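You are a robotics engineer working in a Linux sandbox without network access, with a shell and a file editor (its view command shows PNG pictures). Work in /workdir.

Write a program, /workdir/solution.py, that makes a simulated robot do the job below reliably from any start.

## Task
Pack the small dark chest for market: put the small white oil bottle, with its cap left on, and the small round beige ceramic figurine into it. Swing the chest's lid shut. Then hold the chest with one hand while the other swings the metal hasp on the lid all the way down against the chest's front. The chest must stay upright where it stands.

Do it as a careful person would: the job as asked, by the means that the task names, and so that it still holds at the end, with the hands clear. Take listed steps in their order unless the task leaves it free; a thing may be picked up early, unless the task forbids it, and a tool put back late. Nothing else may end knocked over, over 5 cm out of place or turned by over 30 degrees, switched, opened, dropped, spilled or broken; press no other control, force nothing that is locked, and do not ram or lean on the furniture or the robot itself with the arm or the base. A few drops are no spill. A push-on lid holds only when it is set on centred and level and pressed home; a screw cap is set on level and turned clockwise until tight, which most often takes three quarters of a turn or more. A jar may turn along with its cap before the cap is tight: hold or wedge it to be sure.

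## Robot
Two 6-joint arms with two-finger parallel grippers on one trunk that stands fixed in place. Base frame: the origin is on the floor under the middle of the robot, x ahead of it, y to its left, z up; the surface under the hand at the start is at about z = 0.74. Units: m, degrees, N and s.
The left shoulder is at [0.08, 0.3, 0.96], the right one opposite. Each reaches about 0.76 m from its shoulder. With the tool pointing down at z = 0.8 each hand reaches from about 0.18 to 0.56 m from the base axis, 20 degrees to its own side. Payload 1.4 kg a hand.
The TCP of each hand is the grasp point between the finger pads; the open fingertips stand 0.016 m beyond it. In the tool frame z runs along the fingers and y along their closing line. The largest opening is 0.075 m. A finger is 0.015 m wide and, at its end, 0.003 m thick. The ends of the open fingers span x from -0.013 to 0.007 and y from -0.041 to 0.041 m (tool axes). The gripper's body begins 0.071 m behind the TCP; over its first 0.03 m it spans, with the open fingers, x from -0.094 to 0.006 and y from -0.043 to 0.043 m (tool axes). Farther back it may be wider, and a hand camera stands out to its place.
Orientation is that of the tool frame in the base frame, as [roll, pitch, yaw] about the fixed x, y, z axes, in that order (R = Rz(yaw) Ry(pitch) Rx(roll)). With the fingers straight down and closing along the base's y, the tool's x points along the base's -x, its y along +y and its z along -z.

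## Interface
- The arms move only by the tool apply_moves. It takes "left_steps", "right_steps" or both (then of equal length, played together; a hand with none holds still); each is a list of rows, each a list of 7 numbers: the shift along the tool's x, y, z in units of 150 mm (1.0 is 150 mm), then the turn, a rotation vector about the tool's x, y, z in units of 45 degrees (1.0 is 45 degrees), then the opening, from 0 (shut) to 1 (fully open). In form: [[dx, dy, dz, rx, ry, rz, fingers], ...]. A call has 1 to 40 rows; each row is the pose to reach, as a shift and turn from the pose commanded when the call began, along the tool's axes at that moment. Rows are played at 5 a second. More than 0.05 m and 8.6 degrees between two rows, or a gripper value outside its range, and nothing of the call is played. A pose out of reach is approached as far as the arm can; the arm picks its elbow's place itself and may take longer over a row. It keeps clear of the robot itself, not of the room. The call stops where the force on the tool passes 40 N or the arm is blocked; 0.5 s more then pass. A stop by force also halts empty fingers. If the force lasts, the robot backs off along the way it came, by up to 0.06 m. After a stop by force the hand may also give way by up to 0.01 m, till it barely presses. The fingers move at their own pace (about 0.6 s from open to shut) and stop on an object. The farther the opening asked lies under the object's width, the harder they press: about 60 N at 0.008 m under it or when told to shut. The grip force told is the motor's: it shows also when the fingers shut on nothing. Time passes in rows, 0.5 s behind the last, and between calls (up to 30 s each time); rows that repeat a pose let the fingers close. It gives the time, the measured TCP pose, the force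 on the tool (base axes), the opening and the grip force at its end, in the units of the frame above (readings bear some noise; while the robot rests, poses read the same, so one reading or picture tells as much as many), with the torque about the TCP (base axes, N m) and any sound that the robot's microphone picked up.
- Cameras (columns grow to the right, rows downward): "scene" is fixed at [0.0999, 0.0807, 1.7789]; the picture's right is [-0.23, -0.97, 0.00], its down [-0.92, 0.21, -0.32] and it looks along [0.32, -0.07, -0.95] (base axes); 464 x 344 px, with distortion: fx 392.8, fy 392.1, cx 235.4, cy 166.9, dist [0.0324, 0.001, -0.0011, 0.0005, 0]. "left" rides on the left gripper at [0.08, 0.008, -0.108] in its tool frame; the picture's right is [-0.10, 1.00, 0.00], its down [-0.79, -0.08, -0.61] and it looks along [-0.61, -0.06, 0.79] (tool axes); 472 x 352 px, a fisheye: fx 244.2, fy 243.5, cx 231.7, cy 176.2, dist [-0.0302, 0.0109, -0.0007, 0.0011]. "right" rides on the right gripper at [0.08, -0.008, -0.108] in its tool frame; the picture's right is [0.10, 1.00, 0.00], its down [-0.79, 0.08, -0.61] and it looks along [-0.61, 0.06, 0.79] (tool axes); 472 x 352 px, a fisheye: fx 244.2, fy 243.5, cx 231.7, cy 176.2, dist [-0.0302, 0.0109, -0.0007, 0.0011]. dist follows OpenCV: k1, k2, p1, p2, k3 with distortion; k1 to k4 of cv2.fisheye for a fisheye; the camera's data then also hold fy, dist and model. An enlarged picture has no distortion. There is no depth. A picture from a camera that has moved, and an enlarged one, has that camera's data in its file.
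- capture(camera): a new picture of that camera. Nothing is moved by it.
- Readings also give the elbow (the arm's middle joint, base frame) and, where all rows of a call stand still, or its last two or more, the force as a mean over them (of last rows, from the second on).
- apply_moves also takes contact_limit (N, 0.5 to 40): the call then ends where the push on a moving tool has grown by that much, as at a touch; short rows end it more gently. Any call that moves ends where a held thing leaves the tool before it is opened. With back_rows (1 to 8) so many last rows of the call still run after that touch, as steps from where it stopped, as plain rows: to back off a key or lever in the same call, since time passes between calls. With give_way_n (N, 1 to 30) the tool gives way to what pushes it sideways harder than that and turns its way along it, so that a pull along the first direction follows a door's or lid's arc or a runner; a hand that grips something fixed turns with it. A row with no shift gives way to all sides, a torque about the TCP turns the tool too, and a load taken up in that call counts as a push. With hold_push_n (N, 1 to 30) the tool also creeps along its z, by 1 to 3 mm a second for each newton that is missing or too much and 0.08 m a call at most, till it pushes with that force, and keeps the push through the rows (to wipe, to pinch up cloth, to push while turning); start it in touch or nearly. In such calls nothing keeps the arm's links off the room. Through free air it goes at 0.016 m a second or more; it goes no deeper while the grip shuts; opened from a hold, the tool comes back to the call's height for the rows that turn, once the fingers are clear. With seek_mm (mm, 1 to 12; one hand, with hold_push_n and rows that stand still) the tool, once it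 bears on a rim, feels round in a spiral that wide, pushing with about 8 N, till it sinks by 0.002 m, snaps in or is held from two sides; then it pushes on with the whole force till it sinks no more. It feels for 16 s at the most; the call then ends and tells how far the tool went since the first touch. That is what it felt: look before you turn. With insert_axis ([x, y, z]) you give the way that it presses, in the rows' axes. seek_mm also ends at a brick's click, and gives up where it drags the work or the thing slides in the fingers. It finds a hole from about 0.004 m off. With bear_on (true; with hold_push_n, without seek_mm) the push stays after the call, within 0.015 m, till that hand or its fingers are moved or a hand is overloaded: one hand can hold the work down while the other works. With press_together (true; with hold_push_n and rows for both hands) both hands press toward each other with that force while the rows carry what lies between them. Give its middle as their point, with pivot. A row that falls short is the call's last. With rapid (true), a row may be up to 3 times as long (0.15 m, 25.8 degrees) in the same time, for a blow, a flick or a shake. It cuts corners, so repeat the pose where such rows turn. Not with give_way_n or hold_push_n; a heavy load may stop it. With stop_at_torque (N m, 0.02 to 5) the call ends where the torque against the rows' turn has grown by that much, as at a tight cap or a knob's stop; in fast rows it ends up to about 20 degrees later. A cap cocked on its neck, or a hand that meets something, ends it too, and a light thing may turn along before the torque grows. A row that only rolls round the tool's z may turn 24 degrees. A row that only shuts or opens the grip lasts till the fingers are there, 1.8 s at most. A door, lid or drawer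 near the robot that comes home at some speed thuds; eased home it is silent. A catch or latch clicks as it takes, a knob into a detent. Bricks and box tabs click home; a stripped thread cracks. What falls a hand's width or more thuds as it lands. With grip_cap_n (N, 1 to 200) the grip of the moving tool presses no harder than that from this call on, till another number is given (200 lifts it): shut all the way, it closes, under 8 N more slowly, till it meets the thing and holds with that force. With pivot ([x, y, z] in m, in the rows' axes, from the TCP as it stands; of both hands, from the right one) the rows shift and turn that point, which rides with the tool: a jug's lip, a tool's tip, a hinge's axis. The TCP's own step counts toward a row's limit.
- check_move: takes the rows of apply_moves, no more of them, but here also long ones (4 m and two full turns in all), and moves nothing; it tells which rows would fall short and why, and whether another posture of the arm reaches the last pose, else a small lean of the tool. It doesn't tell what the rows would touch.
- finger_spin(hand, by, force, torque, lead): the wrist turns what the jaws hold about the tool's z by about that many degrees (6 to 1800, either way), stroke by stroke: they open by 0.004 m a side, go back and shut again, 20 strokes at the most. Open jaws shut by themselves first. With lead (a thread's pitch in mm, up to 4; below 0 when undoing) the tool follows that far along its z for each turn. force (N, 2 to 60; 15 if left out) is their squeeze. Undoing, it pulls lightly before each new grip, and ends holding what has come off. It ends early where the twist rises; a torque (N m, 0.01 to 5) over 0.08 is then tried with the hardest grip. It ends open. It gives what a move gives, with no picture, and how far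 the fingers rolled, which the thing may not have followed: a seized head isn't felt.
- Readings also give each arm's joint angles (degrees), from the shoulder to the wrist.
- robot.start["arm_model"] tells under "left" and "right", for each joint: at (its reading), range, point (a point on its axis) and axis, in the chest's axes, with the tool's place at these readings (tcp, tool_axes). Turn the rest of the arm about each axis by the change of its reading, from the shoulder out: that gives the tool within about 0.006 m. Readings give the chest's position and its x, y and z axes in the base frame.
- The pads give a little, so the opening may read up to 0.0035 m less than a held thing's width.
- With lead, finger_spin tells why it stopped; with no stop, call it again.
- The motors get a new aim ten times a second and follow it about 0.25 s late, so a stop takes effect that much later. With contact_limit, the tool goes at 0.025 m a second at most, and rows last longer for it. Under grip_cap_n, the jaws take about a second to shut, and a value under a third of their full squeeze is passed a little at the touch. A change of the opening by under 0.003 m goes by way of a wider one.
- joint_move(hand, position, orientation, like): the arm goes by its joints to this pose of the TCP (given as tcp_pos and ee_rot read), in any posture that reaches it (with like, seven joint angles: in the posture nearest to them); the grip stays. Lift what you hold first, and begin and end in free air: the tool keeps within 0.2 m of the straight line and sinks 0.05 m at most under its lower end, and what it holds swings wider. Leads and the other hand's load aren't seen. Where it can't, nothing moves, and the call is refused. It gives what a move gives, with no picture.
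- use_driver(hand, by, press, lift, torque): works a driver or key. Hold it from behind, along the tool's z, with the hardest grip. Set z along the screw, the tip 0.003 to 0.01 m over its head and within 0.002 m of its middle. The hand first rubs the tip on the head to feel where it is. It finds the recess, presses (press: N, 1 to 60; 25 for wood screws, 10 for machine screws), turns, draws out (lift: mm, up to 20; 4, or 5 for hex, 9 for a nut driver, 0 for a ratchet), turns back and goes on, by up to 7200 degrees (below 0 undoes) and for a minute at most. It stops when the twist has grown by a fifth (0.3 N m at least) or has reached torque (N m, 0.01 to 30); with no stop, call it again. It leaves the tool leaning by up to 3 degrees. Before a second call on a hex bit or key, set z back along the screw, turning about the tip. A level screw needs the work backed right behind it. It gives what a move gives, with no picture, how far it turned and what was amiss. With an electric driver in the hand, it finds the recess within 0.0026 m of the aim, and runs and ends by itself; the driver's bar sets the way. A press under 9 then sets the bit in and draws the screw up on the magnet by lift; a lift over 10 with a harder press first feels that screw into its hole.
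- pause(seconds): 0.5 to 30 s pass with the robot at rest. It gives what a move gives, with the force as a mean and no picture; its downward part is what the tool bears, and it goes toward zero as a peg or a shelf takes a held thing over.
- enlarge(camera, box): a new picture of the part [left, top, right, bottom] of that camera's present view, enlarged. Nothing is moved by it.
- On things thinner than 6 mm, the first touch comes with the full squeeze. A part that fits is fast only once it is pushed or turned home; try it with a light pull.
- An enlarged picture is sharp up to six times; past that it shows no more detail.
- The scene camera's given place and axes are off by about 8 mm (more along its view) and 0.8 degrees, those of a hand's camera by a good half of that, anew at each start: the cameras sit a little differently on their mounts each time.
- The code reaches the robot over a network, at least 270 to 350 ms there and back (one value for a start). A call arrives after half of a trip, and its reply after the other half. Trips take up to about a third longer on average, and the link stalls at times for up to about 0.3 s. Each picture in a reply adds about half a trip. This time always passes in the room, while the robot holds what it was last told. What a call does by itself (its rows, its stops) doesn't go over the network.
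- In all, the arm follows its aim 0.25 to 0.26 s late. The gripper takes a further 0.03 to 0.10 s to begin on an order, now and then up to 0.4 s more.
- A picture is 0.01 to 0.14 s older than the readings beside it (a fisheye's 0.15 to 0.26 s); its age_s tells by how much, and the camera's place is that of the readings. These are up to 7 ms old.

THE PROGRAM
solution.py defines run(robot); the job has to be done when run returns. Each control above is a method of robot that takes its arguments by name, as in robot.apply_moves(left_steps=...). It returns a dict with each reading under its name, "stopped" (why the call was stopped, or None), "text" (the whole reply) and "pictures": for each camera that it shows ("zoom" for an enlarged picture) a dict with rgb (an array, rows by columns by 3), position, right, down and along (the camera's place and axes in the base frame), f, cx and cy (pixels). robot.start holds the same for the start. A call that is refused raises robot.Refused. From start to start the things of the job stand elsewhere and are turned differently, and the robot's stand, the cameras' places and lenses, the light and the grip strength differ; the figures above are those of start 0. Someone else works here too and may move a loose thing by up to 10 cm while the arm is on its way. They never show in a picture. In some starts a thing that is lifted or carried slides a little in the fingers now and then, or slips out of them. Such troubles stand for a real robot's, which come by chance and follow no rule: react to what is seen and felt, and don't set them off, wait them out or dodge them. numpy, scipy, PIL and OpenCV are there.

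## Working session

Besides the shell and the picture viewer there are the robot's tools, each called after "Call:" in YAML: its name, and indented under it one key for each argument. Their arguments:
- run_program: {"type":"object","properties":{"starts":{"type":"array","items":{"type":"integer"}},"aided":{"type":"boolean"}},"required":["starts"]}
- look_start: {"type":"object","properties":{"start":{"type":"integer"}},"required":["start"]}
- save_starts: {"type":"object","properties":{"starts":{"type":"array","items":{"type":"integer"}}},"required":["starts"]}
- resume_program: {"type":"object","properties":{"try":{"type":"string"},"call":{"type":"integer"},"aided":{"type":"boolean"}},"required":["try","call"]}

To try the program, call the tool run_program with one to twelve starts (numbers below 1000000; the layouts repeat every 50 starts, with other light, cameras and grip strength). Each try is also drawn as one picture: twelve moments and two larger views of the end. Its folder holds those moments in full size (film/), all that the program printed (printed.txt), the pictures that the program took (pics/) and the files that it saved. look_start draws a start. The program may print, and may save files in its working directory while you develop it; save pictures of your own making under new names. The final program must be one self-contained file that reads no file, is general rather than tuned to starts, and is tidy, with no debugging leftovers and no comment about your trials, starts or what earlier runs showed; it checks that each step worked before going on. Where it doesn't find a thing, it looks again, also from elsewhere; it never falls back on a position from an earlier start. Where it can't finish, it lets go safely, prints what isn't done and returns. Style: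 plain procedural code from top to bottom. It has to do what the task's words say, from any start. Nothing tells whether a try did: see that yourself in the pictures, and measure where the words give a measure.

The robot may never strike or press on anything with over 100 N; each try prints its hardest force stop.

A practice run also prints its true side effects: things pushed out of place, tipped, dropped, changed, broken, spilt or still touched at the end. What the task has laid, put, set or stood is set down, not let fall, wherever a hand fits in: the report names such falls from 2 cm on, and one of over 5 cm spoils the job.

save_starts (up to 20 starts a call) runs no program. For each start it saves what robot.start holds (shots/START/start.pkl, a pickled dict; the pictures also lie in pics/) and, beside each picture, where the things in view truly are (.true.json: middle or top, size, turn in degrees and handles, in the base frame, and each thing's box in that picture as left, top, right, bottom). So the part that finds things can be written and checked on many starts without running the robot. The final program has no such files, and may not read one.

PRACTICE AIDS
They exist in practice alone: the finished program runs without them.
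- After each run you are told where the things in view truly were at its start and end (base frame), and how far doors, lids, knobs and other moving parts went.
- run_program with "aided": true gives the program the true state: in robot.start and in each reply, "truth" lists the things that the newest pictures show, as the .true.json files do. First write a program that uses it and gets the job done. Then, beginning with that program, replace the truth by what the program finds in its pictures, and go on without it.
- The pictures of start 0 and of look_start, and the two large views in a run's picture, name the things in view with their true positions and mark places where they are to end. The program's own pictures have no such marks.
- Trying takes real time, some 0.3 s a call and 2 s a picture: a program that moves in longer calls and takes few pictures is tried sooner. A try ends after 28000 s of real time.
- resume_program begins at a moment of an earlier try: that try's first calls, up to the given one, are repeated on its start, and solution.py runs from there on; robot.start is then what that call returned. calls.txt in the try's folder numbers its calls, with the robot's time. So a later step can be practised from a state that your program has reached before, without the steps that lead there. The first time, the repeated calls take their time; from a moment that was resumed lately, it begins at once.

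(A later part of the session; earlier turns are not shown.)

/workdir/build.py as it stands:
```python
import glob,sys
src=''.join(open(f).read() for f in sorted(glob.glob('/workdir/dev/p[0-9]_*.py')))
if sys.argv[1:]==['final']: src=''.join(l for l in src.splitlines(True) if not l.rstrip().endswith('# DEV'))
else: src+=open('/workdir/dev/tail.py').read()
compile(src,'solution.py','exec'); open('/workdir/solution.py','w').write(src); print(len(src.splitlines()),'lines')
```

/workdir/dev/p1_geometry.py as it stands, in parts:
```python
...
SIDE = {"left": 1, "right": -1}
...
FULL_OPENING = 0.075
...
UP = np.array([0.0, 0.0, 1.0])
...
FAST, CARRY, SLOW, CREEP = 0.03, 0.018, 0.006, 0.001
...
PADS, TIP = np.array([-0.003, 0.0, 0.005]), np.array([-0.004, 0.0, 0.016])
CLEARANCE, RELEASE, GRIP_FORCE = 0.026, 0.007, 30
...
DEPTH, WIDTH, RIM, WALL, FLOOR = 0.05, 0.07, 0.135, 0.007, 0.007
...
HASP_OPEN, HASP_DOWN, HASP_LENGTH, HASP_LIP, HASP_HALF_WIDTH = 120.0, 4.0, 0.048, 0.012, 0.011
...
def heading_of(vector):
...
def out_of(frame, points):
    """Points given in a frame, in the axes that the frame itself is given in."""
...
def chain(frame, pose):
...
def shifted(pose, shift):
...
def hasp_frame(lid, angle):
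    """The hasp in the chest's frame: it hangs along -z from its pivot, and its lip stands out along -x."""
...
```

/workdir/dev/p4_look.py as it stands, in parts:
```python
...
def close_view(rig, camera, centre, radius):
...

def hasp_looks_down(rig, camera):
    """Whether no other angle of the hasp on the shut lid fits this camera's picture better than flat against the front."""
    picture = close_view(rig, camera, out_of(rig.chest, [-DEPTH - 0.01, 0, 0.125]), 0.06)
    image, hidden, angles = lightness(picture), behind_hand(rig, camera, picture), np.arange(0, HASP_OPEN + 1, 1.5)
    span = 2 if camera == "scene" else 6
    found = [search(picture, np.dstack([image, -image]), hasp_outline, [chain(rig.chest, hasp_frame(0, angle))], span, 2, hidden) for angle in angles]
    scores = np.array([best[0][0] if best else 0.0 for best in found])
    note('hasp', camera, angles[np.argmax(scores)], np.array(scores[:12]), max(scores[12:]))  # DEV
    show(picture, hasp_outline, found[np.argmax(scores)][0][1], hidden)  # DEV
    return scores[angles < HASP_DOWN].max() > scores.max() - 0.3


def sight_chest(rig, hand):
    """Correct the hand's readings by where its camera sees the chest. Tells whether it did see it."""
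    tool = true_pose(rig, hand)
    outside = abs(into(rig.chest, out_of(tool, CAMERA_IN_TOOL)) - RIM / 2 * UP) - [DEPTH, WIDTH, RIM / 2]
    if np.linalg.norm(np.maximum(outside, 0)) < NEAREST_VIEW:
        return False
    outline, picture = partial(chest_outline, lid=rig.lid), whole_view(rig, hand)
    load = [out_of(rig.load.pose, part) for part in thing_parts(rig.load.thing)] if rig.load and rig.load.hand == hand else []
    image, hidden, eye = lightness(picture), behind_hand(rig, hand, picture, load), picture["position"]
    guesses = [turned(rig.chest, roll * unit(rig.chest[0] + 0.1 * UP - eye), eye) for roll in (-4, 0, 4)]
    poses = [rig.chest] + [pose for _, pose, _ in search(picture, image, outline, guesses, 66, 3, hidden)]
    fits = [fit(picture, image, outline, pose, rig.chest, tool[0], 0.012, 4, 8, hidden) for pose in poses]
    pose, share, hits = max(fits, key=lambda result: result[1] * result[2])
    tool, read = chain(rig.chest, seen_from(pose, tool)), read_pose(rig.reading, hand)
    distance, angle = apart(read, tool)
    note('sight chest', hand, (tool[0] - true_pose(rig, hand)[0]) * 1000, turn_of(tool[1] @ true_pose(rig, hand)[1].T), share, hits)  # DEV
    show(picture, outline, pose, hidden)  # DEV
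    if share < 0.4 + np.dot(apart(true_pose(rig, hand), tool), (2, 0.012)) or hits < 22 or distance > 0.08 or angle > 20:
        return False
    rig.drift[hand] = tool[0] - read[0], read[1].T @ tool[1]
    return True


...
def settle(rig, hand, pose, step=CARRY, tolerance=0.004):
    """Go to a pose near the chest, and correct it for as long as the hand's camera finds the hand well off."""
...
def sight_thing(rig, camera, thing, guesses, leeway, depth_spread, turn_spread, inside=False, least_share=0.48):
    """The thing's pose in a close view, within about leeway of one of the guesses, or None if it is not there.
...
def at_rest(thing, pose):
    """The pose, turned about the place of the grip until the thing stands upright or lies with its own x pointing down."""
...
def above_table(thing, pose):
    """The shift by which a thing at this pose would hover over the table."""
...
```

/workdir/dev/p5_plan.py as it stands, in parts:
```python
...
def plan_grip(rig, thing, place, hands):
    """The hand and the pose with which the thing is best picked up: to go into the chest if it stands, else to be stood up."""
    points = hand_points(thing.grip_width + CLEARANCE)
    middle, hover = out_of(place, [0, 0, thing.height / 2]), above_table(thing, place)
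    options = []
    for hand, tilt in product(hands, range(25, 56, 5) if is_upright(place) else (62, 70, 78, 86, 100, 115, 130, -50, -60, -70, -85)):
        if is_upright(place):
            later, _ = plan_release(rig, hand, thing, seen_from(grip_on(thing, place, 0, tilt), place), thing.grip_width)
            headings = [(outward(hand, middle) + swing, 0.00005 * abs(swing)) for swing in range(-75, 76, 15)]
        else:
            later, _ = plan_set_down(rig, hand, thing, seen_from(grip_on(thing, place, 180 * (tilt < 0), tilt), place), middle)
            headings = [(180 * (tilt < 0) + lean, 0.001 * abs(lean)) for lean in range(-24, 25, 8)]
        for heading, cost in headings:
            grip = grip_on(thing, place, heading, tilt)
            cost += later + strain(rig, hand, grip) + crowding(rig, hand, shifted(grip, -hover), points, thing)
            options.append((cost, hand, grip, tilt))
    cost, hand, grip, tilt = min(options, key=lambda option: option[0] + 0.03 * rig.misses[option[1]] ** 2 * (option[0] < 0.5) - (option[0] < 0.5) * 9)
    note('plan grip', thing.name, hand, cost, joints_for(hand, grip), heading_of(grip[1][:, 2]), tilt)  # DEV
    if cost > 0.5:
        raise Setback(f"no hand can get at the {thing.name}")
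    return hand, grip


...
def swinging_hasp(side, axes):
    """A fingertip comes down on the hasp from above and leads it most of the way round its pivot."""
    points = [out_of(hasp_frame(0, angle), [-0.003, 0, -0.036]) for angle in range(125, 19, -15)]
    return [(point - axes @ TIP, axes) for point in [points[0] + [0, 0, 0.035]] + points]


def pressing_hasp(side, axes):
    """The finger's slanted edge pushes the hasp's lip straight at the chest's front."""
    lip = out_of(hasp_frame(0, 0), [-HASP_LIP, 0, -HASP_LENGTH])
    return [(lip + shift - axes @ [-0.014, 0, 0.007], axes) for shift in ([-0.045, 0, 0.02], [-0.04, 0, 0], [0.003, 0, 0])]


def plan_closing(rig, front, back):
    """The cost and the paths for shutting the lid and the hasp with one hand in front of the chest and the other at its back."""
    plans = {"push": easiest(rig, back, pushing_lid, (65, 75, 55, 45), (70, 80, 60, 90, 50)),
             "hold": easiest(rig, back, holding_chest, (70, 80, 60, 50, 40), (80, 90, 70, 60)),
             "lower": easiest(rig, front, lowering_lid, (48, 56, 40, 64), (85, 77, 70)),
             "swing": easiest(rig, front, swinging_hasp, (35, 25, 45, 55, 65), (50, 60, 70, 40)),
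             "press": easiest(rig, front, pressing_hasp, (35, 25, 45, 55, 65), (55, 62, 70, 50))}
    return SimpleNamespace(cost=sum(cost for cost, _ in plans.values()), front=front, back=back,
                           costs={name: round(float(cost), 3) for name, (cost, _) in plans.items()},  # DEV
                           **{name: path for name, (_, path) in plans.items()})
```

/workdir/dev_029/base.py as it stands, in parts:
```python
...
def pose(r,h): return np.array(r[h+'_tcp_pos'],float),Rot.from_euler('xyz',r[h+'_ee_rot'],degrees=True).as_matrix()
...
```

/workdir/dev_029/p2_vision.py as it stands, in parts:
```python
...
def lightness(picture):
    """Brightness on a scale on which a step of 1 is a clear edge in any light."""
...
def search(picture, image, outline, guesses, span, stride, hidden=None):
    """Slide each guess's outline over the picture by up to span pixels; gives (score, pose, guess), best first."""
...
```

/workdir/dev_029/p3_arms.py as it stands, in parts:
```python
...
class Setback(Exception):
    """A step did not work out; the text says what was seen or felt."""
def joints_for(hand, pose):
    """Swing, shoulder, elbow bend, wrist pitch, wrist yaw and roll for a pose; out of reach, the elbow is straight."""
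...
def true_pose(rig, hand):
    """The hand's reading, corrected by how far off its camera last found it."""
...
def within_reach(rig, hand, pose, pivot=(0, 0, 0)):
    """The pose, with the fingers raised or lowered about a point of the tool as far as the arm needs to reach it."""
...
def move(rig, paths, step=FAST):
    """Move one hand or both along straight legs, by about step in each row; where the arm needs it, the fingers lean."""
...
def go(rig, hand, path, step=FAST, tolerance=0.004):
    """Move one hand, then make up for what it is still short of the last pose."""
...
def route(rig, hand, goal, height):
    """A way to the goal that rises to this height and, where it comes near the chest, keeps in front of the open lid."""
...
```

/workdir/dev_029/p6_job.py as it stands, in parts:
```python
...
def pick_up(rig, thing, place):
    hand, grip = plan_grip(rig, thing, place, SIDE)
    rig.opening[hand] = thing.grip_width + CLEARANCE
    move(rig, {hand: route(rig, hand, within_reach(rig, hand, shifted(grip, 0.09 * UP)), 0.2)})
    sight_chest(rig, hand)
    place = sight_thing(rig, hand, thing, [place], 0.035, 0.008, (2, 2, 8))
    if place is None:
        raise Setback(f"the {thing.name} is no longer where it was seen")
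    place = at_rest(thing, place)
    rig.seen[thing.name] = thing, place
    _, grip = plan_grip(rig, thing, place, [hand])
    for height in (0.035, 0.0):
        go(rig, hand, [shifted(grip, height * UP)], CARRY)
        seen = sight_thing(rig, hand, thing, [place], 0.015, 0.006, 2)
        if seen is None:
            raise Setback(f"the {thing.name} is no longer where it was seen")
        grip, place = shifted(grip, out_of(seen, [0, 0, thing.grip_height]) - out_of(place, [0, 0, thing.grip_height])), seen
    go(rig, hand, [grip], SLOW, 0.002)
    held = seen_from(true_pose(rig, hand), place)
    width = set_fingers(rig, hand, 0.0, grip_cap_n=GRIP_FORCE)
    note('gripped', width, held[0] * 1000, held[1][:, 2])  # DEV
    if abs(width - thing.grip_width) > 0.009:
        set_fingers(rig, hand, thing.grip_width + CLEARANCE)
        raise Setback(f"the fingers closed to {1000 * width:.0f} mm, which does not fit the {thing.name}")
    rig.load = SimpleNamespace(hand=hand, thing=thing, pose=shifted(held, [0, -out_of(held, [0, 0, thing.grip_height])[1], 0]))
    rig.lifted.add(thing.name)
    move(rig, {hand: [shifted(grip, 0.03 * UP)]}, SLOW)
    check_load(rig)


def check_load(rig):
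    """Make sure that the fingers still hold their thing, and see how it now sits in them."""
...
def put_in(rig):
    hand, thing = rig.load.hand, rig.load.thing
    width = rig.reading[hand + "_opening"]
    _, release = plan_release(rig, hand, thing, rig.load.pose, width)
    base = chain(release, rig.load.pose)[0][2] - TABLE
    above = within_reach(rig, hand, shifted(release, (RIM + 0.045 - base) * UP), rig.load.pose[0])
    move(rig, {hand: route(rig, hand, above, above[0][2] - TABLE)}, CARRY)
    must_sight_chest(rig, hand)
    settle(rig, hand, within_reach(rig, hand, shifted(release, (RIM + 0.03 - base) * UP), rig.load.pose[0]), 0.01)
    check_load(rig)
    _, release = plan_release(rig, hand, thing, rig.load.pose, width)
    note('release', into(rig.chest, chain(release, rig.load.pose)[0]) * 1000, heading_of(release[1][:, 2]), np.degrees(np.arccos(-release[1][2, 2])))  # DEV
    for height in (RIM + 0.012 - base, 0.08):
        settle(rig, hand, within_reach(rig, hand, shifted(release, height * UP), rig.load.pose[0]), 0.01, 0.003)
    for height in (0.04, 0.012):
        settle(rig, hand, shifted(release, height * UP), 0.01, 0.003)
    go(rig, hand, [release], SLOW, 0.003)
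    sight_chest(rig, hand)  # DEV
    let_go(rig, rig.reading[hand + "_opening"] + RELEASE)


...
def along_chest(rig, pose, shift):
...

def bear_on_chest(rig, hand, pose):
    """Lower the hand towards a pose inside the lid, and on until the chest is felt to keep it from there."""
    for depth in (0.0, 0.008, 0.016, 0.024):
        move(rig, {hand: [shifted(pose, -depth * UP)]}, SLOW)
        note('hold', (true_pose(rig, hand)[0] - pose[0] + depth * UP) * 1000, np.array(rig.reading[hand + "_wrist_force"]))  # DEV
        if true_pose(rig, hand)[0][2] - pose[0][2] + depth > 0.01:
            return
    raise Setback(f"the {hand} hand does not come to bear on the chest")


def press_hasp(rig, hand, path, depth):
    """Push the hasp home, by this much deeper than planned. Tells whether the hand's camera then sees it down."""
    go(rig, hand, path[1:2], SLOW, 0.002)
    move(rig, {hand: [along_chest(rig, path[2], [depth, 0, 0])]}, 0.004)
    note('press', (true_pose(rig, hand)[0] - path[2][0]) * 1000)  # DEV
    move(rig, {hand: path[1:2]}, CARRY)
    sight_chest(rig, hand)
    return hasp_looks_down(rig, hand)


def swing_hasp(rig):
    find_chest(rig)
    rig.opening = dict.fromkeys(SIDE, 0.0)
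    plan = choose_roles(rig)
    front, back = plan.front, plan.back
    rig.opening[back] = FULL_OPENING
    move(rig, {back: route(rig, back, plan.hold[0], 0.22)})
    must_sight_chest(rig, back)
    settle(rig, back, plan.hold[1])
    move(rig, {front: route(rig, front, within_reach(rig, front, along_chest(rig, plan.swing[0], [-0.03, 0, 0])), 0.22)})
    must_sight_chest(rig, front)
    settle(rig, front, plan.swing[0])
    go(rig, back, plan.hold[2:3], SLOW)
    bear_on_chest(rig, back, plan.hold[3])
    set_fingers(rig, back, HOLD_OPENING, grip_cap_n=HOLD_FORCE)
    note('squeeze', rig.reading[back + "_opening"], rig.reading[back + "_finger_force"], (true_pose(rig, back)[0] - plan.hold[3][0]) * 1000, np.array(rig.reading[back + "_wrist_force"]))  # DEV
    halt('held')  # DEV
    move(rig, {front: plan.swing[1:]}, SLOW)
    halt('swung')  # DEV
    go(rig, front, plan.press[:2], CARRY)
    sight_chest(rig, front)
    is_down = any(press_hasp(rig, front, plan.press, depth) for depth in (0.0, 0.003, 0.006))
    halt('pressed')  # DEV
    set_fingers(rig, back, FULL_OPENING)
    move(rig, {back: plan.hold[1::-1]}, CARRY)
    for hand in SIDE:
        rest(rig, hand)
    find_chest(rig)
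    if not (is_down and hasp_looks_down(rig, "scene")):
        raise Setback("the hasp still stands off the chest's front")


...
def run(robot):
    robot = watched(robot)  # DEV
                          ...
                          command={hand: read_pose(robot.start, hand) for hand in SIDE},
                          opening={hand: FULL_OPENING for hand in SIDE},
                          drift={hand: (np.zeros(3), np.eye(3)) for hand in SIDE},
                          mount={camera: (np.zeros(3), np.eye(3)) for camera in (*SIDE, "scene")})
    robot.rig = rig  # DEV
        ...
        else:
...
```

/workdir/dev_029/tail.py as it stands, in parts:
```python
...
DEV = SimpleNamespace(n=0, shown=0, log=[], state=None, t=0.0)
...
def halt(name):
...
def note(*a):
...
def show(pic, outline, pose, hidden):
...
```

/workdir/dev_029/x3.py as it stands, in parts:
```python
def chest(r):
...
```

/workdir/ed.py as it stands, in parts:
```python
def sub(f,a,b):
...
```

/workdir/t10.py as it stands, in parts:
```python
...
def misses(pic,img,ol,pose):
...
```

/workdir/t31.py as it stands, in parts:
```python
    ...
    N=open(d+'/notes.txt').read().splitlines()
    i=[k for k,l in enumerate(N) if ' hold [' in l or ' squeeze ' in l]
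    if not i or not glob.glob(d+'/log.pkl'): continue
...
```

```bash
cd /workdir && python3 - <<'E'
from ed import sub
sub('p5_plan.py','''            options.append((cost, hand, grip, tilt))
    cost, hand, grip, tilt = min(options, key=lambda option: option[0] + 0.03 * rig.misses[option[1]] ** 2 * (option[0] < 0.5) - (option[0] < 0.5) * 9)
    note('plan grip', thing.name, hand, cost, joints_for(hand, grip), heading_of(grip[1][:, 2]), tilt)  # DEV
    if cost > 0.5:
        raise Setback(f"no hand can get at the {thing.name}")
    return hand, grip''','''            if cost < 0.5:
                options.append((cost + 0.005 * rig.misses[hand] ** 3, hand, grip))
    if not options:
        raise Setback(f"no hand can get at the {thing.name}")
    cost, hand, grip = min(options, key=lambda option: option[0])  # DEV
    note('plan grip', thing.name, hand, cost, joints_for(hand, grip), heading_of(grip[1][:, 2]), np.degrees(np.arccos(-grip[1][2, 2])))  # DEV
    return min(options, key=lambda option: option[0])[1:]''')
sub('p5_plan.py','''    """The hand and the pose with which the thing is best picked up: to go into the chest if it stands, else to be stood up."""
''','''    """The hand and the pose with which the thing is best picked up: to go into the chest if it stands, else to be stood up.

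    A hand that keeps missing it gives way to the other.
    """
''')
sub('p6_job.py','''    rig.opening[hand] = thing.grip_width + CLEARANCE
    move(rig, {hand: route(rig, hand, within_reach(rig, hand, shifted(grip, 0.09 * UP)), 0.2)})
    sight_chest(rig, hand)
    place = sight_thing(rig, hand, thing, [place], 0.035, 0.008, (2, 2, 8))
    if place is None:
        raise Setback(f"the {thing.name} is no longer where it was seen")
    place = at_rest(thing, place)
    rig.seen[thing.name] = thing, place
''','''    rig.opening[hand] = thing.grip_width + CLEARANCE
    rig.misses[hand] += 1
    move(rig, {hand: route(rig, hand, within_reach(rig, hand, shifted(grip, 0.1 * UP)), 0.2)})
    sight_chest(rig, hand)
    place = sight_thing(rig, hand, thing, [shifted(place, height * UP) for height in (0, -0.025, 0.025)], 0.045, 0.008, (2, 2, 8))
    if place is None:
        raise Setback(f"the {thing.name} is no longer where it was seen")
    hover = above_table(thing, place)
    rig.drift[hand] = shifted(rig.drift[hand], -hover)
    place = at_rest(thing, shifted(place, -hover))
    rig.seen[thing.name] = thing, place
''')
sub('p6_job.py','''    move(rig, {hand: [shifted(grip, 0.03 * UP)]}, SLOW)
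    check_load(rig)
''','''    move(rig, {hand: [shifted(grip, 0.03 * UP)]}, SLOW)
    check_load(rig)
    rig.misses = dict.fromkeys(SIDE, 0)
''')
sub('p6_job.py','''                          opening={hand: FULL_OPENING for hand in SIDE},
''','''                          opening=dict.fromkeys(SIDE, FULL_OPENING), misses=dict.fromkeys(SIDE, 0),
''')
sub('p6_job.py','''    for height in (0.04, 0.012):
        settle(rig, hand, shifted(release, height * UP), 0.01, 0.003)
''','''    for height in (0.04, 0.012):
        go(rig, hand, [shifted(release, height * UP)], 0.01, 0.003)
        sight_chest(rig, hand)
''')
# --- hasp
sub('p5_plan.py','''    """A fingertip comes down on the hasp from above and leads it most of the way round its pivot."""
    points = [out_of(hasp_frame(0, angle), [-0.003, 0, -0.036]) for angle in range(125, 19, -15)]
    return [(point - axes @ TIP, axes) for point in [points[0] + [0, 0, 0.035]] + points]''','''    """Shut fingers come down on the hasp's end, lead it most of the way round its pivot and draw back out of its slot."""
    points = [out_of(hasp_frame(0, angle), [-0.003, 0, -0.038]) for angle in range(125, 34, -15)]
    points = [points[0] + 0.035 * UP, *points, points[-1] + [-0.012, 0, 0.018], points[-1] + [-0.04, 0, 0.02]]
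    return [(point - axes @ TIP, axes) for point in points]''')
sub('p5_plan.py','''    """The finger's slanted edge pushes the hasp's lip straight at the chest's front."""
    lip = out_of(hasp_frame(0, 0), [-HASP_LIP, 0, -HASP_LENGTH])
    return [(lip + shift - axes @ [-0.014, 0, 0.007], axes) for shift in ([-0.045, 0, 0.02], [-0.04, 0, 0], [0.003, 0, 0])]''','''    """The fingers' slanted edge takes the hasp's lip the rest of the way, against the chest's front."""
    *lips, home = (out_of(hasp_frame(0, angle), [-HASP_LIP, 0, -HASP_LENGTH]) for angle in (45, 30, 15, 0))
    return [(point - axes @ [-0.017, 0, 0.004], axes) for point in (home + [-0.047, 0, 0.006], *lips, home + [0.003, 0, 0])]''')
sub('p5_plan.py','''(35, 25, 45, 55, 65), (50, 60, 70, 40))''','''(35, 25, 45, 55, 65), (58, 50, 66, 42))''')
sub('p6_job.py','''    go(rig, hand, path[1:2], SLOW, 0.002)
    move(rig, {hand: [along_chest(rig, path[2], [depth, 0, 0])]}, 0.004)
    note('press', (true_pose(rig, hand)[0] - path[2][0]) * 1000)  # DEV
    move(rig, {hand: path[1:2]}, CARRY)''','''    move(rig, {hand: path[:-1] + [along_chest(rig, path[-1], [depth, 0, 0])]}, 0.004)
    note('press', (true_pose(rig, hand)[0] - path[-1][0]) * 1000)  # DEV
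    move(rig, {hand: path[:1]}, CARRY)''')
sub('p6_job.py','''    move(rig, {front: plan.swing[1:]}, SLOW)
    halt('swung')  # DEV
    go(rig, front, plan.press[:2], CARRY)
''','''    move(rig, {front: plan.swing[1:-2]}, SLOW)
    halt('swung')  # DEV
    move(rig, {front: plan.swing[-2:]}, SLOW)
    go(rig, front, plan.press[:1], CARRY)
''')
E
cat mkresume.py; cat t13.py; python3 build.py
```

```text
"python3 mkresume.py RUN CALL HALT 'code' : solution.py that goes on from the logged state after that call"
from lg import *
import base64,zlib,os
d,n,hl,code=sys.argv[1],int(sys.argv[2]),sys.argv[3],sys.argv[4]
L=load(d); st=[x for x in L if x[0]==n+1][0][4]; rd=[x[3] for x in L if x[0]<=n and 'left_tcp_pos' in x[3]][-1]
st=dict(st,reading={k:v for k,v in rd.items() if k not in('pictures','truth')},seen={},load=None)
start={k:v for k,v in L[0][3].items() if k!='truth'}; start['pictures']={c:dict(p,rgb=p['rgb']*0) for c,p in start['pictures'].items()}
os.system('python3 build.py')
open('solution.py','a').write('''
import base64, zlib
HALT = %r
def run(robot):
    robot = watched(robot)
    st, robot.start = pickle.loads(zlib.decompress(base64.b64decode(%r)))
    rig = robot.rig = SimpleNamespace(robot=robot, **st)
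    try: %s
    except Halt: print('halted')
'''%(hl,base64.b64encode(zlib.compress(pickle.dumps((st,start)))),code))
from v1 import *
def mkrig(C):
    return SimpleNamespace(chest=C,lid=100,drift={h:(np.zeros(3),np.eye(3)) for h in SIDE},seen={},load=None)
def ht(C,R): z=C[1].T@R[:,2]; return '%3.0f/%2.0f'%(heading_of(z),np.degrees(np.arccos(-z[2])))
if __name__=='__main__':
 for s in (map(int,sys.argv[1:]) if sys.argv[1:] else range(40)):
    T=truthS(s); C=true_chest(T); rig=mkrig(C); line='%2d %s'%(s,C[0][:2].round(2)); t0=time.time()
    for th,nm in((BOTTLE,'small oil bottle'),(FIGURINE,'cream hen figurine')): rig.seen[th.name]=(th,(np.array([*T[nm]['centre'][:2],TABLE]),np.eye(3)))
    for th in(BOTTLE,FIGURINE):
        P=rig.seen[th.name][1]
        h,g=plan_grip(rig,th,P,SIDE); held=seen_from(g,P); c,rel=plan_release(rig,h,th,held,th.grip_width)
        Q=chain(rel,held); rig.seen[th.name]=(th,Q)
        line+=' | %s %s c%.3f b%2.0f put %s at %s b%2.0f'%(h[0],ht(C,g[1]),NOTES[-1][3],NOTES[-1][4][2],ht(C,rel[1]),(into(C,Q[0])*1000-[0,0,8]).round().astype(int),joints_for(h,rel)[2])
    A,B=plan_closing(rig,'right','left'),plan_closing(rig,'left','right'); p=min(A,B,key=lambda p:p.cost)
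    print(line,'|',p.front[0],'%.3f %.3f'%(A.cost,B.cost),' '.join(ht(C,getattr(p,k)[1][1]) for k in('push','hold','lower','swing','press')),'%.0fs'%(time.time()-t0))
1322 lines
```

```bash
cd /workdir && python3 - <<'E'
s=open('mkresume.py').read()
s=s.replace("st=dict(st,reading","st=dict(st,misses={'left':0,'right':0},reading")
s=s.replace("HALT = %r\n","""HALT = %r
def biased(rig, hand, err):
    plain = sight_chest
    def sight(rig, h):
        ok = plain(rig, h)
        if ok and h == hand: rig.drift[h] = shifted(rig.drift[h], -rig.chest[1] @ np.array(err) / 1000)
        return ok
    globals()['sight_chest'] = sight
""")
open('mkresume.py','w').write(s)
E
python3 mkresume.py runs/029_start23 109 none 'swing_hasp(rig)'
```

```text
1322 lines
```

Call:
resume_program:
  try: "029_start23"
  call: 109
  aided: true

```text
start 23: the program ran to its end; ended at 304 s after 26 calls; force stops 0; side effects: none; picture: runs/030_start23/film.png
truly, at the start (base frame, m): cream hen figurine middle [0.499, 0.173, 0.777], turned -18.0 degrees; small dark chest middle [0.442, -0.05, 0.807], turned -90.0 degrees; small oil bottle middle [0.408, -0.22, 0.781], turned -90.0 degrees; chest lid middle [0.526, -0.05, 0.922], turned to 100.0 degrees (shut 0.0, open 100.0); chest hasp middle [0.548, -0.05, 1.0], turned to 120.0 degrees (shut 0.0, open 120.0); lid middle [0.408, -0.22, 0.818], turned -90.0 degrees; marker pen middle [0.606, -0.32, 0.749], turned -82.0 degrees; wire bow middle [0.698, 0.25, 0.75], turned -90.0 degrees; front end fondant slice middle [0.46, 0.685, 0.784], turned -90.0 degrees; second fondant slice middle [0.5, 0.685, 0.784], turned -90.0 degrees; third fondant slice middle [0.54, 0.685, 0.784], turned -90.0 degrees; green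 plastic board middle [0.54, 0.685, 0.746], turned -90.0 degrees; rear end fondant slice middle [0.58, 0.685, 0.784], turned -90.0 degrees
truly, at the end (base frame, m): small dark chest middle [0.443, -0.049, 0.807], turned -90.0 degrees; chest lid middle [0.449, -0.049, 0.896], turned to -0.0 degrees (shut 0.0, open 100.0); chest hasp middle [0.393, -0.049, 0.854], turned to -0.0 degrees (shut 0.0, open 120.0); front end fondant slice middle [0.46, 0.685, 0.784], turned -90.0 degrees; second fondant slice middle [0.5, 0.685, 0.784], turned -90.0 degrees; third fondant slice middle [0.54, 0.685, 0.784], turned -90.0 degrees; green plastic board middle [0.54, 0.685, 0.746], turned -90.0 degrees; kitchen scale middle [0.49, -0.785, 0.749], turned -90.0 degrees; rear end fondant slice middle [0.58, 0.685, 0.784], turned -90.0 degrees
truly, parts that move: chest lid turns from 0 (shut) to 100 (open) degrees: 100 at the start, -0 to 100 on the way, -0 at the end; chest hasp turns from 0 (shut) to 120 (open) degrees: 120 at the start, -0 to 120 on the way, -0 at the end; opened carton front flap turns from 0 (shut) to 150 (open) degrees: -0 at the start, -0 to -0 on the way, -0 at the end; opened carton left flap turns from 0 (shut) to 150 (open) degrees: -0 at the start, -0 to -0 on the way, -0 at the end
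```

```bash
cd /workdir && cut -c1-170 runs/030_start23/notes.txt; python3 t31.py 'runs/030_*'; python3 mont.py /tmp/m.png 4 0.8 0.8 runs/030_start23/v*.jpg
```

```text
0 t241       TRUTH chest [449.0 -49.0 740.0] yaw 0.0 tilt 0 bottle [7.0 -30.0 48.0] tilt 0 fig [7.0 18.0 44.0] tilt 0 lid -0.0 hasp 120.0
1 t241 lids ((100 0.365 84.8) (90 0.373 85) (80 0.395 88) (70 0.417 83) (0 0.807 107))
1 t241 scene chest [434.6 -33.8 740.0] -0.266 0.807 0
1 t241 roles left {'push': 0.0, 'hold': 0.008, 'lower': 0.019, 'swing': 0.013, 'press': 0.01}
3 t248 sight chest right [-2.1 1.5 -3.8] [-0.219 0.010 -0.300] 0.889 38.2
4 t251 go right [-1.3 -1.2 -3.2] 0.551 0
5 t251 sight chest right [0.3 -2.2 1.1] [0.887 -0.370 0.231] 0.702 42.8
7 t257 sight chest left [1.1 -4.2 0.9] [-0.2 -0.8 3.8] 0.725 73.9
8 t260 go left [-2.0 1.0 -0.7] 0.275 0
9 t260 sight chest left [-0.272 -1.395 -1.290] [0.425 -0.061 -0.243] 0.731 76
10 t262 go right [2.2 -0.2 1.9] 1.14 0
11 t264       TRUTH hasp 119.9
11 t264 hold [4.1 0.8 15.9] [-2.1 -1.2 6.8]
12 t267       TRUTH fig [7.0 19.0 44.0] tilt 0
12 t267 squeeze 0.0615 2.7 [5.4 2.1 20.1] [-0.7 -1.1 4.6]
13 t272       TRUTH hasp 28.7
14 t274       TRUTH bottle [6.0 -30.0 48.0] tilt 0 hasp 28.8
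15 t276 go left [1.094 -1.920 -1.504] 0.19 0
16 t276 sight chest left [1.040 1.018 -1.263] [-1.151 -0.269 0.618] 0.754 92
17 t282       TRUTH bottle [7.0 -30.0 48.0] tilt 0 hasp -0.0
17 t282 press [-5.4 -0.7 -1.1]
19 t284 sight chest left [-0.188 -0.207 -0.201] [0.137 -0.034 -0.108] 0.757 95.4
20 t284 hasp left 0 [6.5 6.5 6.4 6.3 6.0 5.4 4.9 4.4 4.1 3.8 3.8 3.6] 2.53
25 t303 lids ((100 0.306 69.8) (90 0.326 74.9) (80 0.347 79.9) (70 0.396 79.7) (0 0.831 111))
25 t303 scene chest [431.6 -34.2 740.0] -0.795 0.831 0
26 t303 hasp scene 0 [7.6 7.6 7.4 5.3 6.0 6.1 6.0 5.4 5.0 5.0 4.6 4.5] 4.77
030_start23 left tip [-77.   1. 118.] in hasp [ -7.   1. -35.] hasp 28.7 F [-2.6, 2.8, 1.6] tilt 59 head -44
```

View /tmp/m.png

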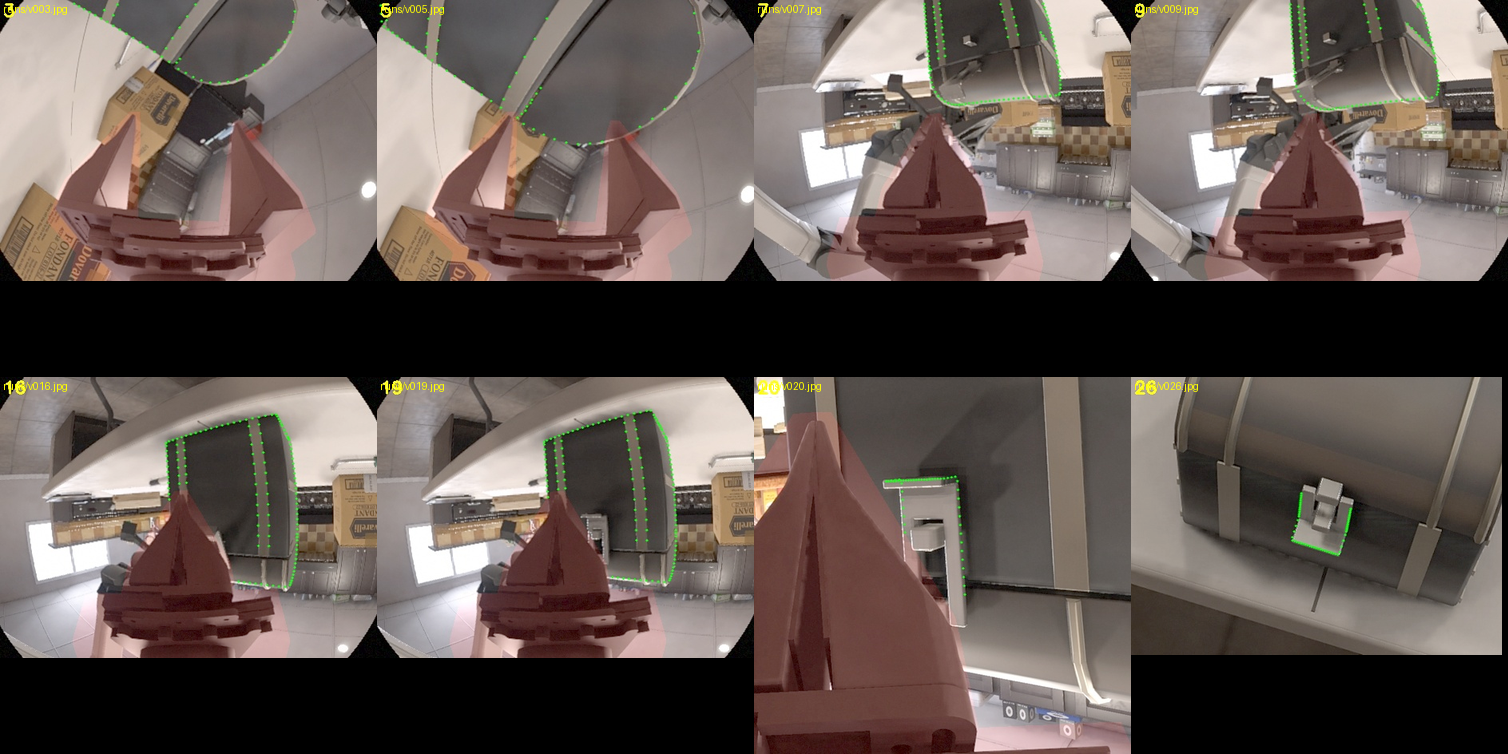

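```bash
cd /workdir && python3 mkresume.py runs/029_start23 109 none "biased(rig,'left',[8,0,9]); swing_hasp(rig)"
```

```text
1322 lines
```

Call:
resume_program:
  try: "029_start23"
  call: 109
  aided: true

```text
start 23: the program ran to its end; ended at 308 s after 29 calls; force stops 0; side effects: none; picture: runs/031_start23/film.png
truly, at the start (base frame, m): cream hen figurine middle [0.499, 0.173, 0.777], turned -18.0 degrees; small dark chest middle [0.442, -0.05, 0.807], turned -90.0 degrees; small oil bottle middle [0.408, -0.22, 0.781], turned -90.0 degrees; chest lid middle [0.526, -0.05, 0.922], turned to 100.0 degrees (shut 0.0, open 100.0); chest hasp middle [0.548, -0.05, 1.0], turned to 120.0 degrees (shut 0.0, open 120.0); lid middle [0.408, -0.22, 0.818], turned -90.0 degrees; marker pen middle [0.606, -0.32, 0.749], turned -82.0 degrees; wire bow middle [0.698, 0.25, 0.75], turned -90.0 degrees; front end fondant slice middle [0.46, 0.685, 0.784], turned -90.0 degrees; second fondant slice middle [0.5, 0.685, 0.784], turned -90.0 degrees; third fondant slice middle [0.54, 0.685, 0.784], turned -90.0 degrees; green plastic board middle [0.54, 0.685, 0.746], turned -90.0 degrees; rear end fondant slice middle [0.58, 0.685, 0.784], turned -90.0 degrees
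truly, at the end (base frame, m): small dark chest middle [0.444, -0.05, 0.807], turned -90.0 degrees; chest lid middle [0.45, -0.05, 0.896], turned to -0.0 degrees (shut 0.0, open 100.0); chest hasp middle [0.395, -0.05, 0.854], turned to -0.0 degrees (shut 0.0, open 120.0); front end fondant slice middle [0.46, 0.685, 0.784], turned -90.0 degrees; second fondant slice middle [0.5, 0.685, 0.784], turned -90.0 degrees; third fondant slice middle [0.54, 0.685, 0.784], turned -90.0 degrees; green plastic board middle [0.54, 0.685, 0.746], turned -90.0 degrees; kitchen scale middle [0.49, -0.785, 0.749], turned -90.0 degrees; rear end fondant slice middle [0.58, 0.685, 0.784], turned -90.0 degrees
truly, parts that move: chest lid turns from 0 (shut) to 100 (open) degrees: 100 at the start, -0 to 100 on the way, -0 at the end; chest hasp turns from 0 (shut) to 120 (open) degrees: 120 at the start, -0 to 120 on the way, -0 at the end
```

```bash
cd /workdir && grep "TRUTH\|press \|hasp" runs/031_start23/notes.txt | cut -c1-120; python3 t31.py 'runs/031_*'; python3 mkresume.py runs/029_start23 109 none "biased(rig,'left',[-8,4,9]); swing_hasp(rig)"
```

```text
0 t241       TRUTH chest [449.0 -49.0 740.0] yaw 0.0 tilt 0 lid -0.0 hasp 120.0
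14 t268       TRUTH hasp 119.9
15 t270       TRUTH chest [448.0 -49.1 740.0] yaw -1.0 tilt 0
16 t275       TRUTH hasp 33.4
17 t278       TRUTH hasp 33.3
20 t285       TRUTH chest [450.0 -50.0 740.0] yaw 0.0 tilt 0 hasp -0.0
20 t285 press [-11.6 -4.2 1.5]
23 t287 hasp left 0 [4.7 4.0 3.6 3.1 2.6 2.5 2.4 2.4 2.8 2.9 3.0 2.6] 2.58
29 t306 hasp scene 0 [7.6 7.6 7.5 5.2 5.7 6.1 6.1 5.2 5.0 5.0 4.6 4.3] 4.64
031_start23 left tip [-78.  -2. 119.] in hasp [ -5.  -2. -35.] hasp 33.4 F [-3.3, 1.2, 0.5] tilt 58 head -45
1322 lines
```

Call:
resume_program:
  try: "029_start23"
  call: 109
  aided: true

```text
start 23: the program crashed; ended at 305 s after 26 calls; force stops 0; side effects: none; picture: runs/032_start23/film.png
truly, at the start (base frame, m): cream hen figurine middle [0.499, 0.173, 0.777], turned -18.0 degrees; small dark chest middle [0.442, -0.05, 0.807], turned -90.0 degrees; small oil bottle middle [0.408, -0.22, 0.781], turned -90.0 degrees; chest lid middle [0.526, -0.05, 0.922], turned to 100.0 degrees (shut 0.0, open 100.0); chest hasp middle [0.548, -0.05, 1.0], turned to 120.0 degrees (shut 0.0, open 120.0); lid middle [0.408, -0.22, 0.818], turned -90.0 degrees; marker pen middle [0.606, -0.32, 0.749], turned -82.0 degrees; wire bow middle [0.698, 0.25, 0.75], turned -90.0 degrees; front end fondant slice middle [0.46, 0.685, 0.784], turned -90.0 degrees; second fondant slice middle [0.5, 0.685, 0.784], turned -90.0 degrees; third fondant slice middle [0.54, 0.685, 0.784], turned -90.0 degrees; green plastic board middle [0.54, 0.685, 0.746], turned -90.0 degrees; rear end fondant slice middle [0.58, 0.685, 0.784], turned -90.0 degrees
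truly, at the end (base frame, m): small dark chest middle [0.443, -0.049, 0.807], turned -90.0 degrees; chest lid middle [0.449, -0.049, 0.896], turned to -0.0 degrees (shut 0.0, open 100.0); chest hasp middle [0.39, -0.049, 0.854], turned to 5.2 degrees (shut 0.0, open 120.0); front end fondant slice middle [0.46, 0.685, 0.784], turned -90.0 degrees; second fondant slice middle [0.5, 0.685, 0.784], turned -90.0 degrees; third fondant slice middle [0.54, 0.685, 0.784], turned -90.0 degrees; kitchen scale middle [0.49, -0.785, 0.749], turned -90.0 degrees; green plastic board middle [0.54, 0.685, 0.746], turned -90.0 degrees; rear end fondant slice middle [0.58, 0.685, 0.784], turned -90.0 degrees
truly, parts that move: chest lid turns from 0 (shut) to 100 (open) degrees: 100 at the start, -0 to 100 on the way, -0 at the end; chest hasp turns from 0 (shut) to 120 (open) degrees: 120 at the start, 5.2 to 120 on the way, 5.2 at the end
Traceback (most recent call last):
  File "solution.py", line 1337, in run
    try: biased(rig,'left',[-8,4,9]); swing_hasp(rig)
                                      ~~~~~~~~~~^^^^^
  File "solution.py", line 1220, in swing_hasp
    raise Setback("the hasp still stands off the chest's front")
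<run_path>.Setback: the hasp still stands off the chest's front
```

```bash
cd /workdir && grep "TRUTH\|press \|hasp" runs/032_start23/notes.txt | cut -c1-120; python3 t31.py 'runs/032_*'; python3 mkresume.py runs/029_start23 109 none "biased(rig,'left',[8,-4,-9]); swing_hasp(rig)"
```

```text
0 t241       TRUTH chest [449.0 -49.0 740.0] yaw 0.0 tilt 0 lid -0.0 hasp 120.0
11 t264       TRUTH hasp 119.9
13 t272       TRUTH hasp 32.1
17 t282       TRUTH hasp 5.3
17 t282 press [-2.9 1.2 -2.4]
18 t284       TRUTH hasp 5.2
20 t284 hasp left 3 [5.1 5.2 5.3 4.6 4.1 3.4 3.0 2.5 2.5 2.5 2.3 2.1] 2.24
26 t303 hasp scene 4.5 [6.0 5.2 6.9 7.6 7.6 7.6 6.8 6.5 5.3 5.0 4.6 4.8] 5.2
032_start23 left tip [-82.   1. 114.] in hasp [ -7.   1. -41.] hasp 32.1 F [-3.3, 1.5, 1.1] tilt 57 head -45
1322 lines
```

Call:
resume_program:
  try: "029_start23"
  call: 109
  aided: true

```text
start 23: the program ran to its end; ended at 321 s after 31 calls; force stops 0; side effects: none; picture: runs/033_start23/film.png
truly, at the start (base frame, m): cream hen figurine middle [0.499, 0.173, 0.777], turned -18.0 degrees; small dark chest middle [0.442, -0.05, 0.807], turned -90.0 degrees; small oil bottle middle [0.408, -0.22, 0.781], turned -90.0 degrees; chest lid middle [0.526, -0.05, 0.922], turned to 100.0 degrees (shut 0.0, open 100.0); chest hasp middle [0.548, -0.05, 1.0], turned to 120.0 degrees (shut 0.0, open 120.0); lid middle [0.408, -0.22, 0.818], turned -90.0 degrees; marker pen middle [0.606, -0.32, 0.749], turned -82.0 degrees; wire bow middle [0.698, 0.25, 0.75], turned -90.0 degrees; front end fondant slice middle [0.46, 0.685, 0.784], turned -90.0 degrees; second fondant slice middle [0.5, 0.685, 0.784], turned -90.0 degrees; third fondant slice middle [0.54, 0.685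, 0.784], turned -90.0 degrees; green plastic board middle [0.54, 0.685, 0.746], turned -90.0 degrees; rear end fondant slice middle [0.58, 0.685, 0.784], turned -90.0 degrees
truly, at the end (base frame, m): small dark chest middle [0.457, -0.054, 0.807], turned -92.0 degrees; chest lid middle [0.463, -0.054, 0.896], turned to -0.0 degrees (shut 0.0, open 100.0); chest hasp middle [0.408, -0.052, 0.854], turned to -0.0 degrees (shut 0.0, open 120.0); front end fondant slice middle [0.46, 0.685, 0.784], turned -90.0 degrees; second fondant slice middle [0.5, 0.685, 0.784], turned -90.0 degrees; third fondant slice middle [0.54, 0.685, 0.784], turned -90.0 degrees; green plastic board middle [0.54, 0.685, 0.746], turned -90.0 degrees; rear end fondant slice middle [0.58, 0.685, 0.784], turned -90.0 degrees; kitchen scale middle [0.49, -0.785, 0.749], turned -90.0 degrees
truly, parts that move: chest lid turns from 0 (shut) to 100 (open) degrees: 100 at the start, -0 to 100 on the way, -0 at the end; chest hasp turns from 0 (shut) to 120 (open) degrees: 120 at the start, -0 to 120 on the way, -0 at the end
```

```bash
cd /workdir && grep "TRUTH\|press \|hasp" runs/033_start23/notes.txt | cut -c1-120; python3 t31.py 'runs/033_*'
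```

```text
0 t241       TRUTH chest [449.0 -49.0 740.0] yaw 0.0 tilt 0 lid -0.0 hasp 120.0
12 t267       TRUTH hasp 119.9
13 t270       TRUTH hasp 119.8
14 t275       TRUTH hasp -0.0
15 t278       TRUTH hasp 0.3
18 t287       TRUTH chest [450.0 -50.0 740.0] yaw 0.0 tilt 0 hasp -0.0
18 t287 press [-12.2 -3.1 -1.3]
21 t288 hasp left 48 [0.978 0.928 0.911 0.908 0.902 0.893 0.908 0.935 0.927 0.971 0.995 0.960] 1.72
22 t298       TRUTH chest [465.0 -55.1 740.0] yaw -1.0 tilt 0
22 t298 press [-18.7 -13.1 4.1]
23 t299       TRUTH chest [465.0 -55.2 740.0] yaw -2.0 tilt 0
25 t299 hasp left 1.5 [1.041 1.080 1.007 0.985 0.966 0.948 0.894 0.894 0.863 0.842 0.873 0.869] 0.883
26 t304       TRUTH chest [464.0 -55.2 740.0] yaw -2.0 tilt 0
27 t307       TRUTH chest [463.0 -54.2 740.0] yaw -2.0 tilt 0
31 t319 hasp scene 0 [7.6 7.6 7.6 5.0 5.1 5.6 6.1 6.1 5.3 5.0 4.9 4.9] 4.96
033_start23 left tip [-75.  -3. 123.] in hasp [-12.  -3. -28.] hasp -0.0 F [-3.2, 1.3, 1.9] tilt 59 head -45
```

```bash
cd /workdir && grep "sight" runs/033_start23/notes.txt | cut -c1-120; grep -h " press \[" runs/02[1239]_start*/notes.txt | cut -d' ' -f4- | tr '\n' ' '; python3 - <<'E'
from ed import sub
s=open('/workdir/dev/p6_job.py').read()
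a=s.index('def bear_on_chest'); b=s.index('def swing_hasp')
s=s[:a]+'''def bear_on(rig, hand, pose, direction, depths, give):
    """Move on from a pose step by step, until the chest is felt to hold the hand back by give."""
    for depth in depths:
        move(rig, {hand: [shifted(pose, depth * direction)]}, SLOW)
        note('bear', hand, depth * 1000, (true_pose(rig, hand)[0] - pose[0] - depth * direction) * 1000, np.array(rig.reading[hand + "_wrist_force"]))  # DEV
        if depth - (true_pose(rig, hand)[0] - pose[0]) @ direction > give:
            return True
    return False


'''+s[b:]
open('/workdir/dev/p6_job.py','w').write(s)
sub('p6_job.py','''    bear_on_chest(rig, back, plan.hold[3])
''','''    if not bear_on(rig, back, plan.hold[3], -UP, (0.0, 0.008, 0.016, 0.024), 0.01):
        raise Setback(f"the {back} hand does not come to bear on the chest")
''')
sub('p6_job.py','''    is_down = any(press_hasp(rig, front, plan.press, depth) for depth in (0.0, 0.003, 0.006))
    halt('pressed')  # DEV
''','''    move(rig, {front: plan.press[:-1]}, 0.004)
    bear_on(rig, front, plan.press[-1], rig.chest[1][:, 0], np.arange(-0.003, 0.016, 0.003), min(0.006 + 0.002 * rig.misses[front], 0.012))
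    rig.misses[front] += 1
    halt('pressed')  # DEV
    move(rig, {front: plan.press[:1]}, CARRY)
''')
sub('p6_job.py','''    if not (is_down and hasp_looks_down(rig, "scene")):''','''    if not hasp_looks_down(rig):''')
sub('p5_plan.py','''*lips, home + [0.003, 0, 0])]''','''*lips, home)]''')
s=open('/workdir/dev/p4_look.py').read()
a=s.index('def hasp_looks_down'); b=s.index('def sight_chest')
s=s[:a]+'''def hasp_looks_down(rig):
    """Whether no other angle of the hasp on the shut lid fits the scene camera's picture better than flat against the front."""
    picture = close_view(rig, "scene", out_of(rig.chest, [-DEPTH - 0.01, 0, 0.125]), 0.06)
    image, angles = lightness(picture), np.arange(0, HASP_OPEN + 1, 1.5)
    found = [search(picture, np.dstack([image, -image]), hasp_outline, [chain(rig.chest, hasp_frame(0, angle))], 2, 2) for angle in angles]
    scores = np.array([best[0][0] if best else 0.0 for best in found])
    note('hasp', 'scene', angles[np.argmax(scores)], np.array(scores[:12]), max(scores[12:]))  # DEV
    show(picture, hasp_outline, found[np.argmax(scores)][0][1], None)  # DEV
    return scores[angles < HASP_DOWN].max() > scores.max() - 0.3


'''+s[b:]
open('/workdir/dev/p4_look.py','w').write(s)
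E
sed -i "s/if ' hold \[' in l or ' squeeze ' in l/if ' squeeze ' in l or ' hold [' in l/" t31.py
python3 mkresume.py runs/029_start23 109 none "biased(rig,'left',[8,-4,-9]); swing_hasp(rig)"
```

```text
3 t249 sight chest right [-1.7 1.4 -3.8] [-0.184 -0.058 -0.341] 0.894 39.3
5 t252 sight chest right [0.5 -2.1 1.1] [0.840 -0.373 0.327] 0.763 45
7 t258 sight chest left [1.3 -4.1 0.6] [-0.2 -0.8 3.8] 0.725 72.5
10 t262 sight chest left [5.5 -2.4 -7.4] [-1.105 -1.184 -0.094] 0.628 62.2
17 t280 sight chest left [7.9 -9.4 -7.0] [0.7 3.4 4.5] 0.789 89.1
20 t288 sight chest left [-10.7 -1.6 -0.9] [0.2 -3.3 4.4] 0.564 71.6
24 t299 sight chest left [-6.3 -2.4 -10.3] [-0.0 1.9 3.9] 0.587 64.6
[-5.1 0.5 -0.9] [-6.0 -0.0 -2.2] [-6.0 -0.2 -1.2] [-3.9 0.2 0.1] [-4.6 0.3 -1.6] [-6.6 1.4 -2.3] [-7.0 0.7 -0.6] [-6.3 0.6 -1.9] [-3.4 -1.1 -0.5] [-4.9 0.2 -1.8] [-4.5 -1.1 0.3] [-4.5 -2.7 -3.3] [-4.0 -2.9 -4.2] [-6.1 3.1 -3.5] [-6.4 0.4 -0.6] [-4.9 0.1 -2.2] [-9.2 1.2 -1.0] [-5.3 1.4 -1.4] [-4.7 -1.0 0.2] [-5.6 -0.3 -1.0] [-5.6 1.9 0.0] [-6.4 0.3 -2.0] [-4.0 -24.9 18.9] [-4.8 0.2 -2.2] [-5.5 -0.1 -3.1] [-5.1 -0.4 -0.9] [-5.2 -0.6 -1.5] [-10.5 1.8 0.3] [-6.2 -0.8 -1.3] 1316 lines
```

Call:
resume_program:
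  try: "029_start23"
  call: 109
  aided: true

```text
start 23: the program ran to its end; ended at 303 s after 25 calls; force stops 0; side effects: none; picture: runs/034_start23/film.png
truly, at the start (base frame, m): cream hen figurine middle [0.499, 0.173, 0.777], turned -18.0 degrees; small dark chest middle [0.442, -0.05, 0.807], turned -90.0 degrees; small oil bottle middle [0.408, -0.22, 0.781], turned -90.0 degrees; chest lid middle [0.526, -0.05, 0.922], turned to 100.0 degrees (shut 0.0, open 100.0); chest hasp middle [0.548, -0.05, 1.0], turned to 120.0 degrees (shut 0.0, open 120.0); lid middle [0.408, -0.22, 0.818], turned -90.0 degrees; marker pen middle [0.606, -0.32, 0.749], turned -82.0 degrees; wire bow middle [0.698, 0.25, 0.75], turned -90.0 degrees; front end fondant slice middle [0.46, 0.685, 0.784], turned -90.0 degrees; second fondant slice middle [0.5, 0.685, 0.784], turned -90.0 degrees; third fondant slice middle [0.54, 0.685, 0.784], turned -90.0 degrees; green plastic board middle [0.54, 0.685, 0.746], turned -90.0 degrees; rear end fondant slice middle [0.58, 0.685, 0.784], turned -90.0 degrees
truly, at the end (base frame, m): small dark chest middle [0.446, -0.051, 0.807], turned -89.0 degrees; chest lid middle [0.452, -0.051, 0.896], turned to -0.0 degrees (shut 0.0, open 100.0); chest hasp middle [0.396, -0.051, 0.854], turned to -0.0 degrees (shut 0.0, open 120.0); front end fondant slice middle [0.46, 0.685, 0.784], turned -90.0 degrees; second fondant slice middle [0.5, 0.685, 0.784], turned -90.0 degrees; third fondant slice middle [0.54, 0.685, 0.784], turned -90.0 degrees; green plastic board middle [0.54, 0.685, 0.746], turned -90.0 degrees; rear end fondant slice middle [0.58, 0.685, 0.784], turned -90.0 degrees; kitchen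 scale middle [0.49, -0.785, 0.749], turned -90.0 degrees
truly, parts that move: chest lid turns from 0 (shut) to 100 (open) degrees: 100 at the start, -0 to 100 on the way, -0 at the end; chest hasp turns from 0 (shut) to 120 (open) degrees: 120 at the start, -0 to 120 on the way, -0 at the end
```

```bash
cd /workdir && grep "TRUTH\|bear \|hasp" runs/034_start23/notes.txt | cut -c1-120; python3 mkresume.py runs/029_start23 109 none "biased(rig,'left',[-8,4,9]); swing_hasp(rig)"
```

```text
0 t241       TRUTH chest [449.0 -49.0 740.0] yaw 0.0 tilt 0 lid -0.0 hasp 120.0
10 t263       TRUTH chest [449.0 -50.0 740.0] yaw 0.0 tilt 0
11 t264       TRUTH chest [449.0 -49.0 740.0] yaw 0.0 tilt 0 hasp 119.9
11 t264 bear right 0 [4.4 0.5 16.4] [-1.2 -1.3 6.5]
13 t272       TRUTH hasp 11.5
15 t276       TRUTH hasp 11.4
17 t282       TRUTH hasp -0.0
18 t284       TRUTH chest [452.0 -50.9 740.0] yaw 1.0 tilt 0
18 t284 bear left -3 [-9.1 -4.5 2.2] [-8.6 4.1 4.9]
25 t302 hasp scene 0 [7.6 7.6 7.6 5.0 5.7 6.1 6.0 5.5 5.0 5.0 4.9 4.4] 4.94
1316 lines
```

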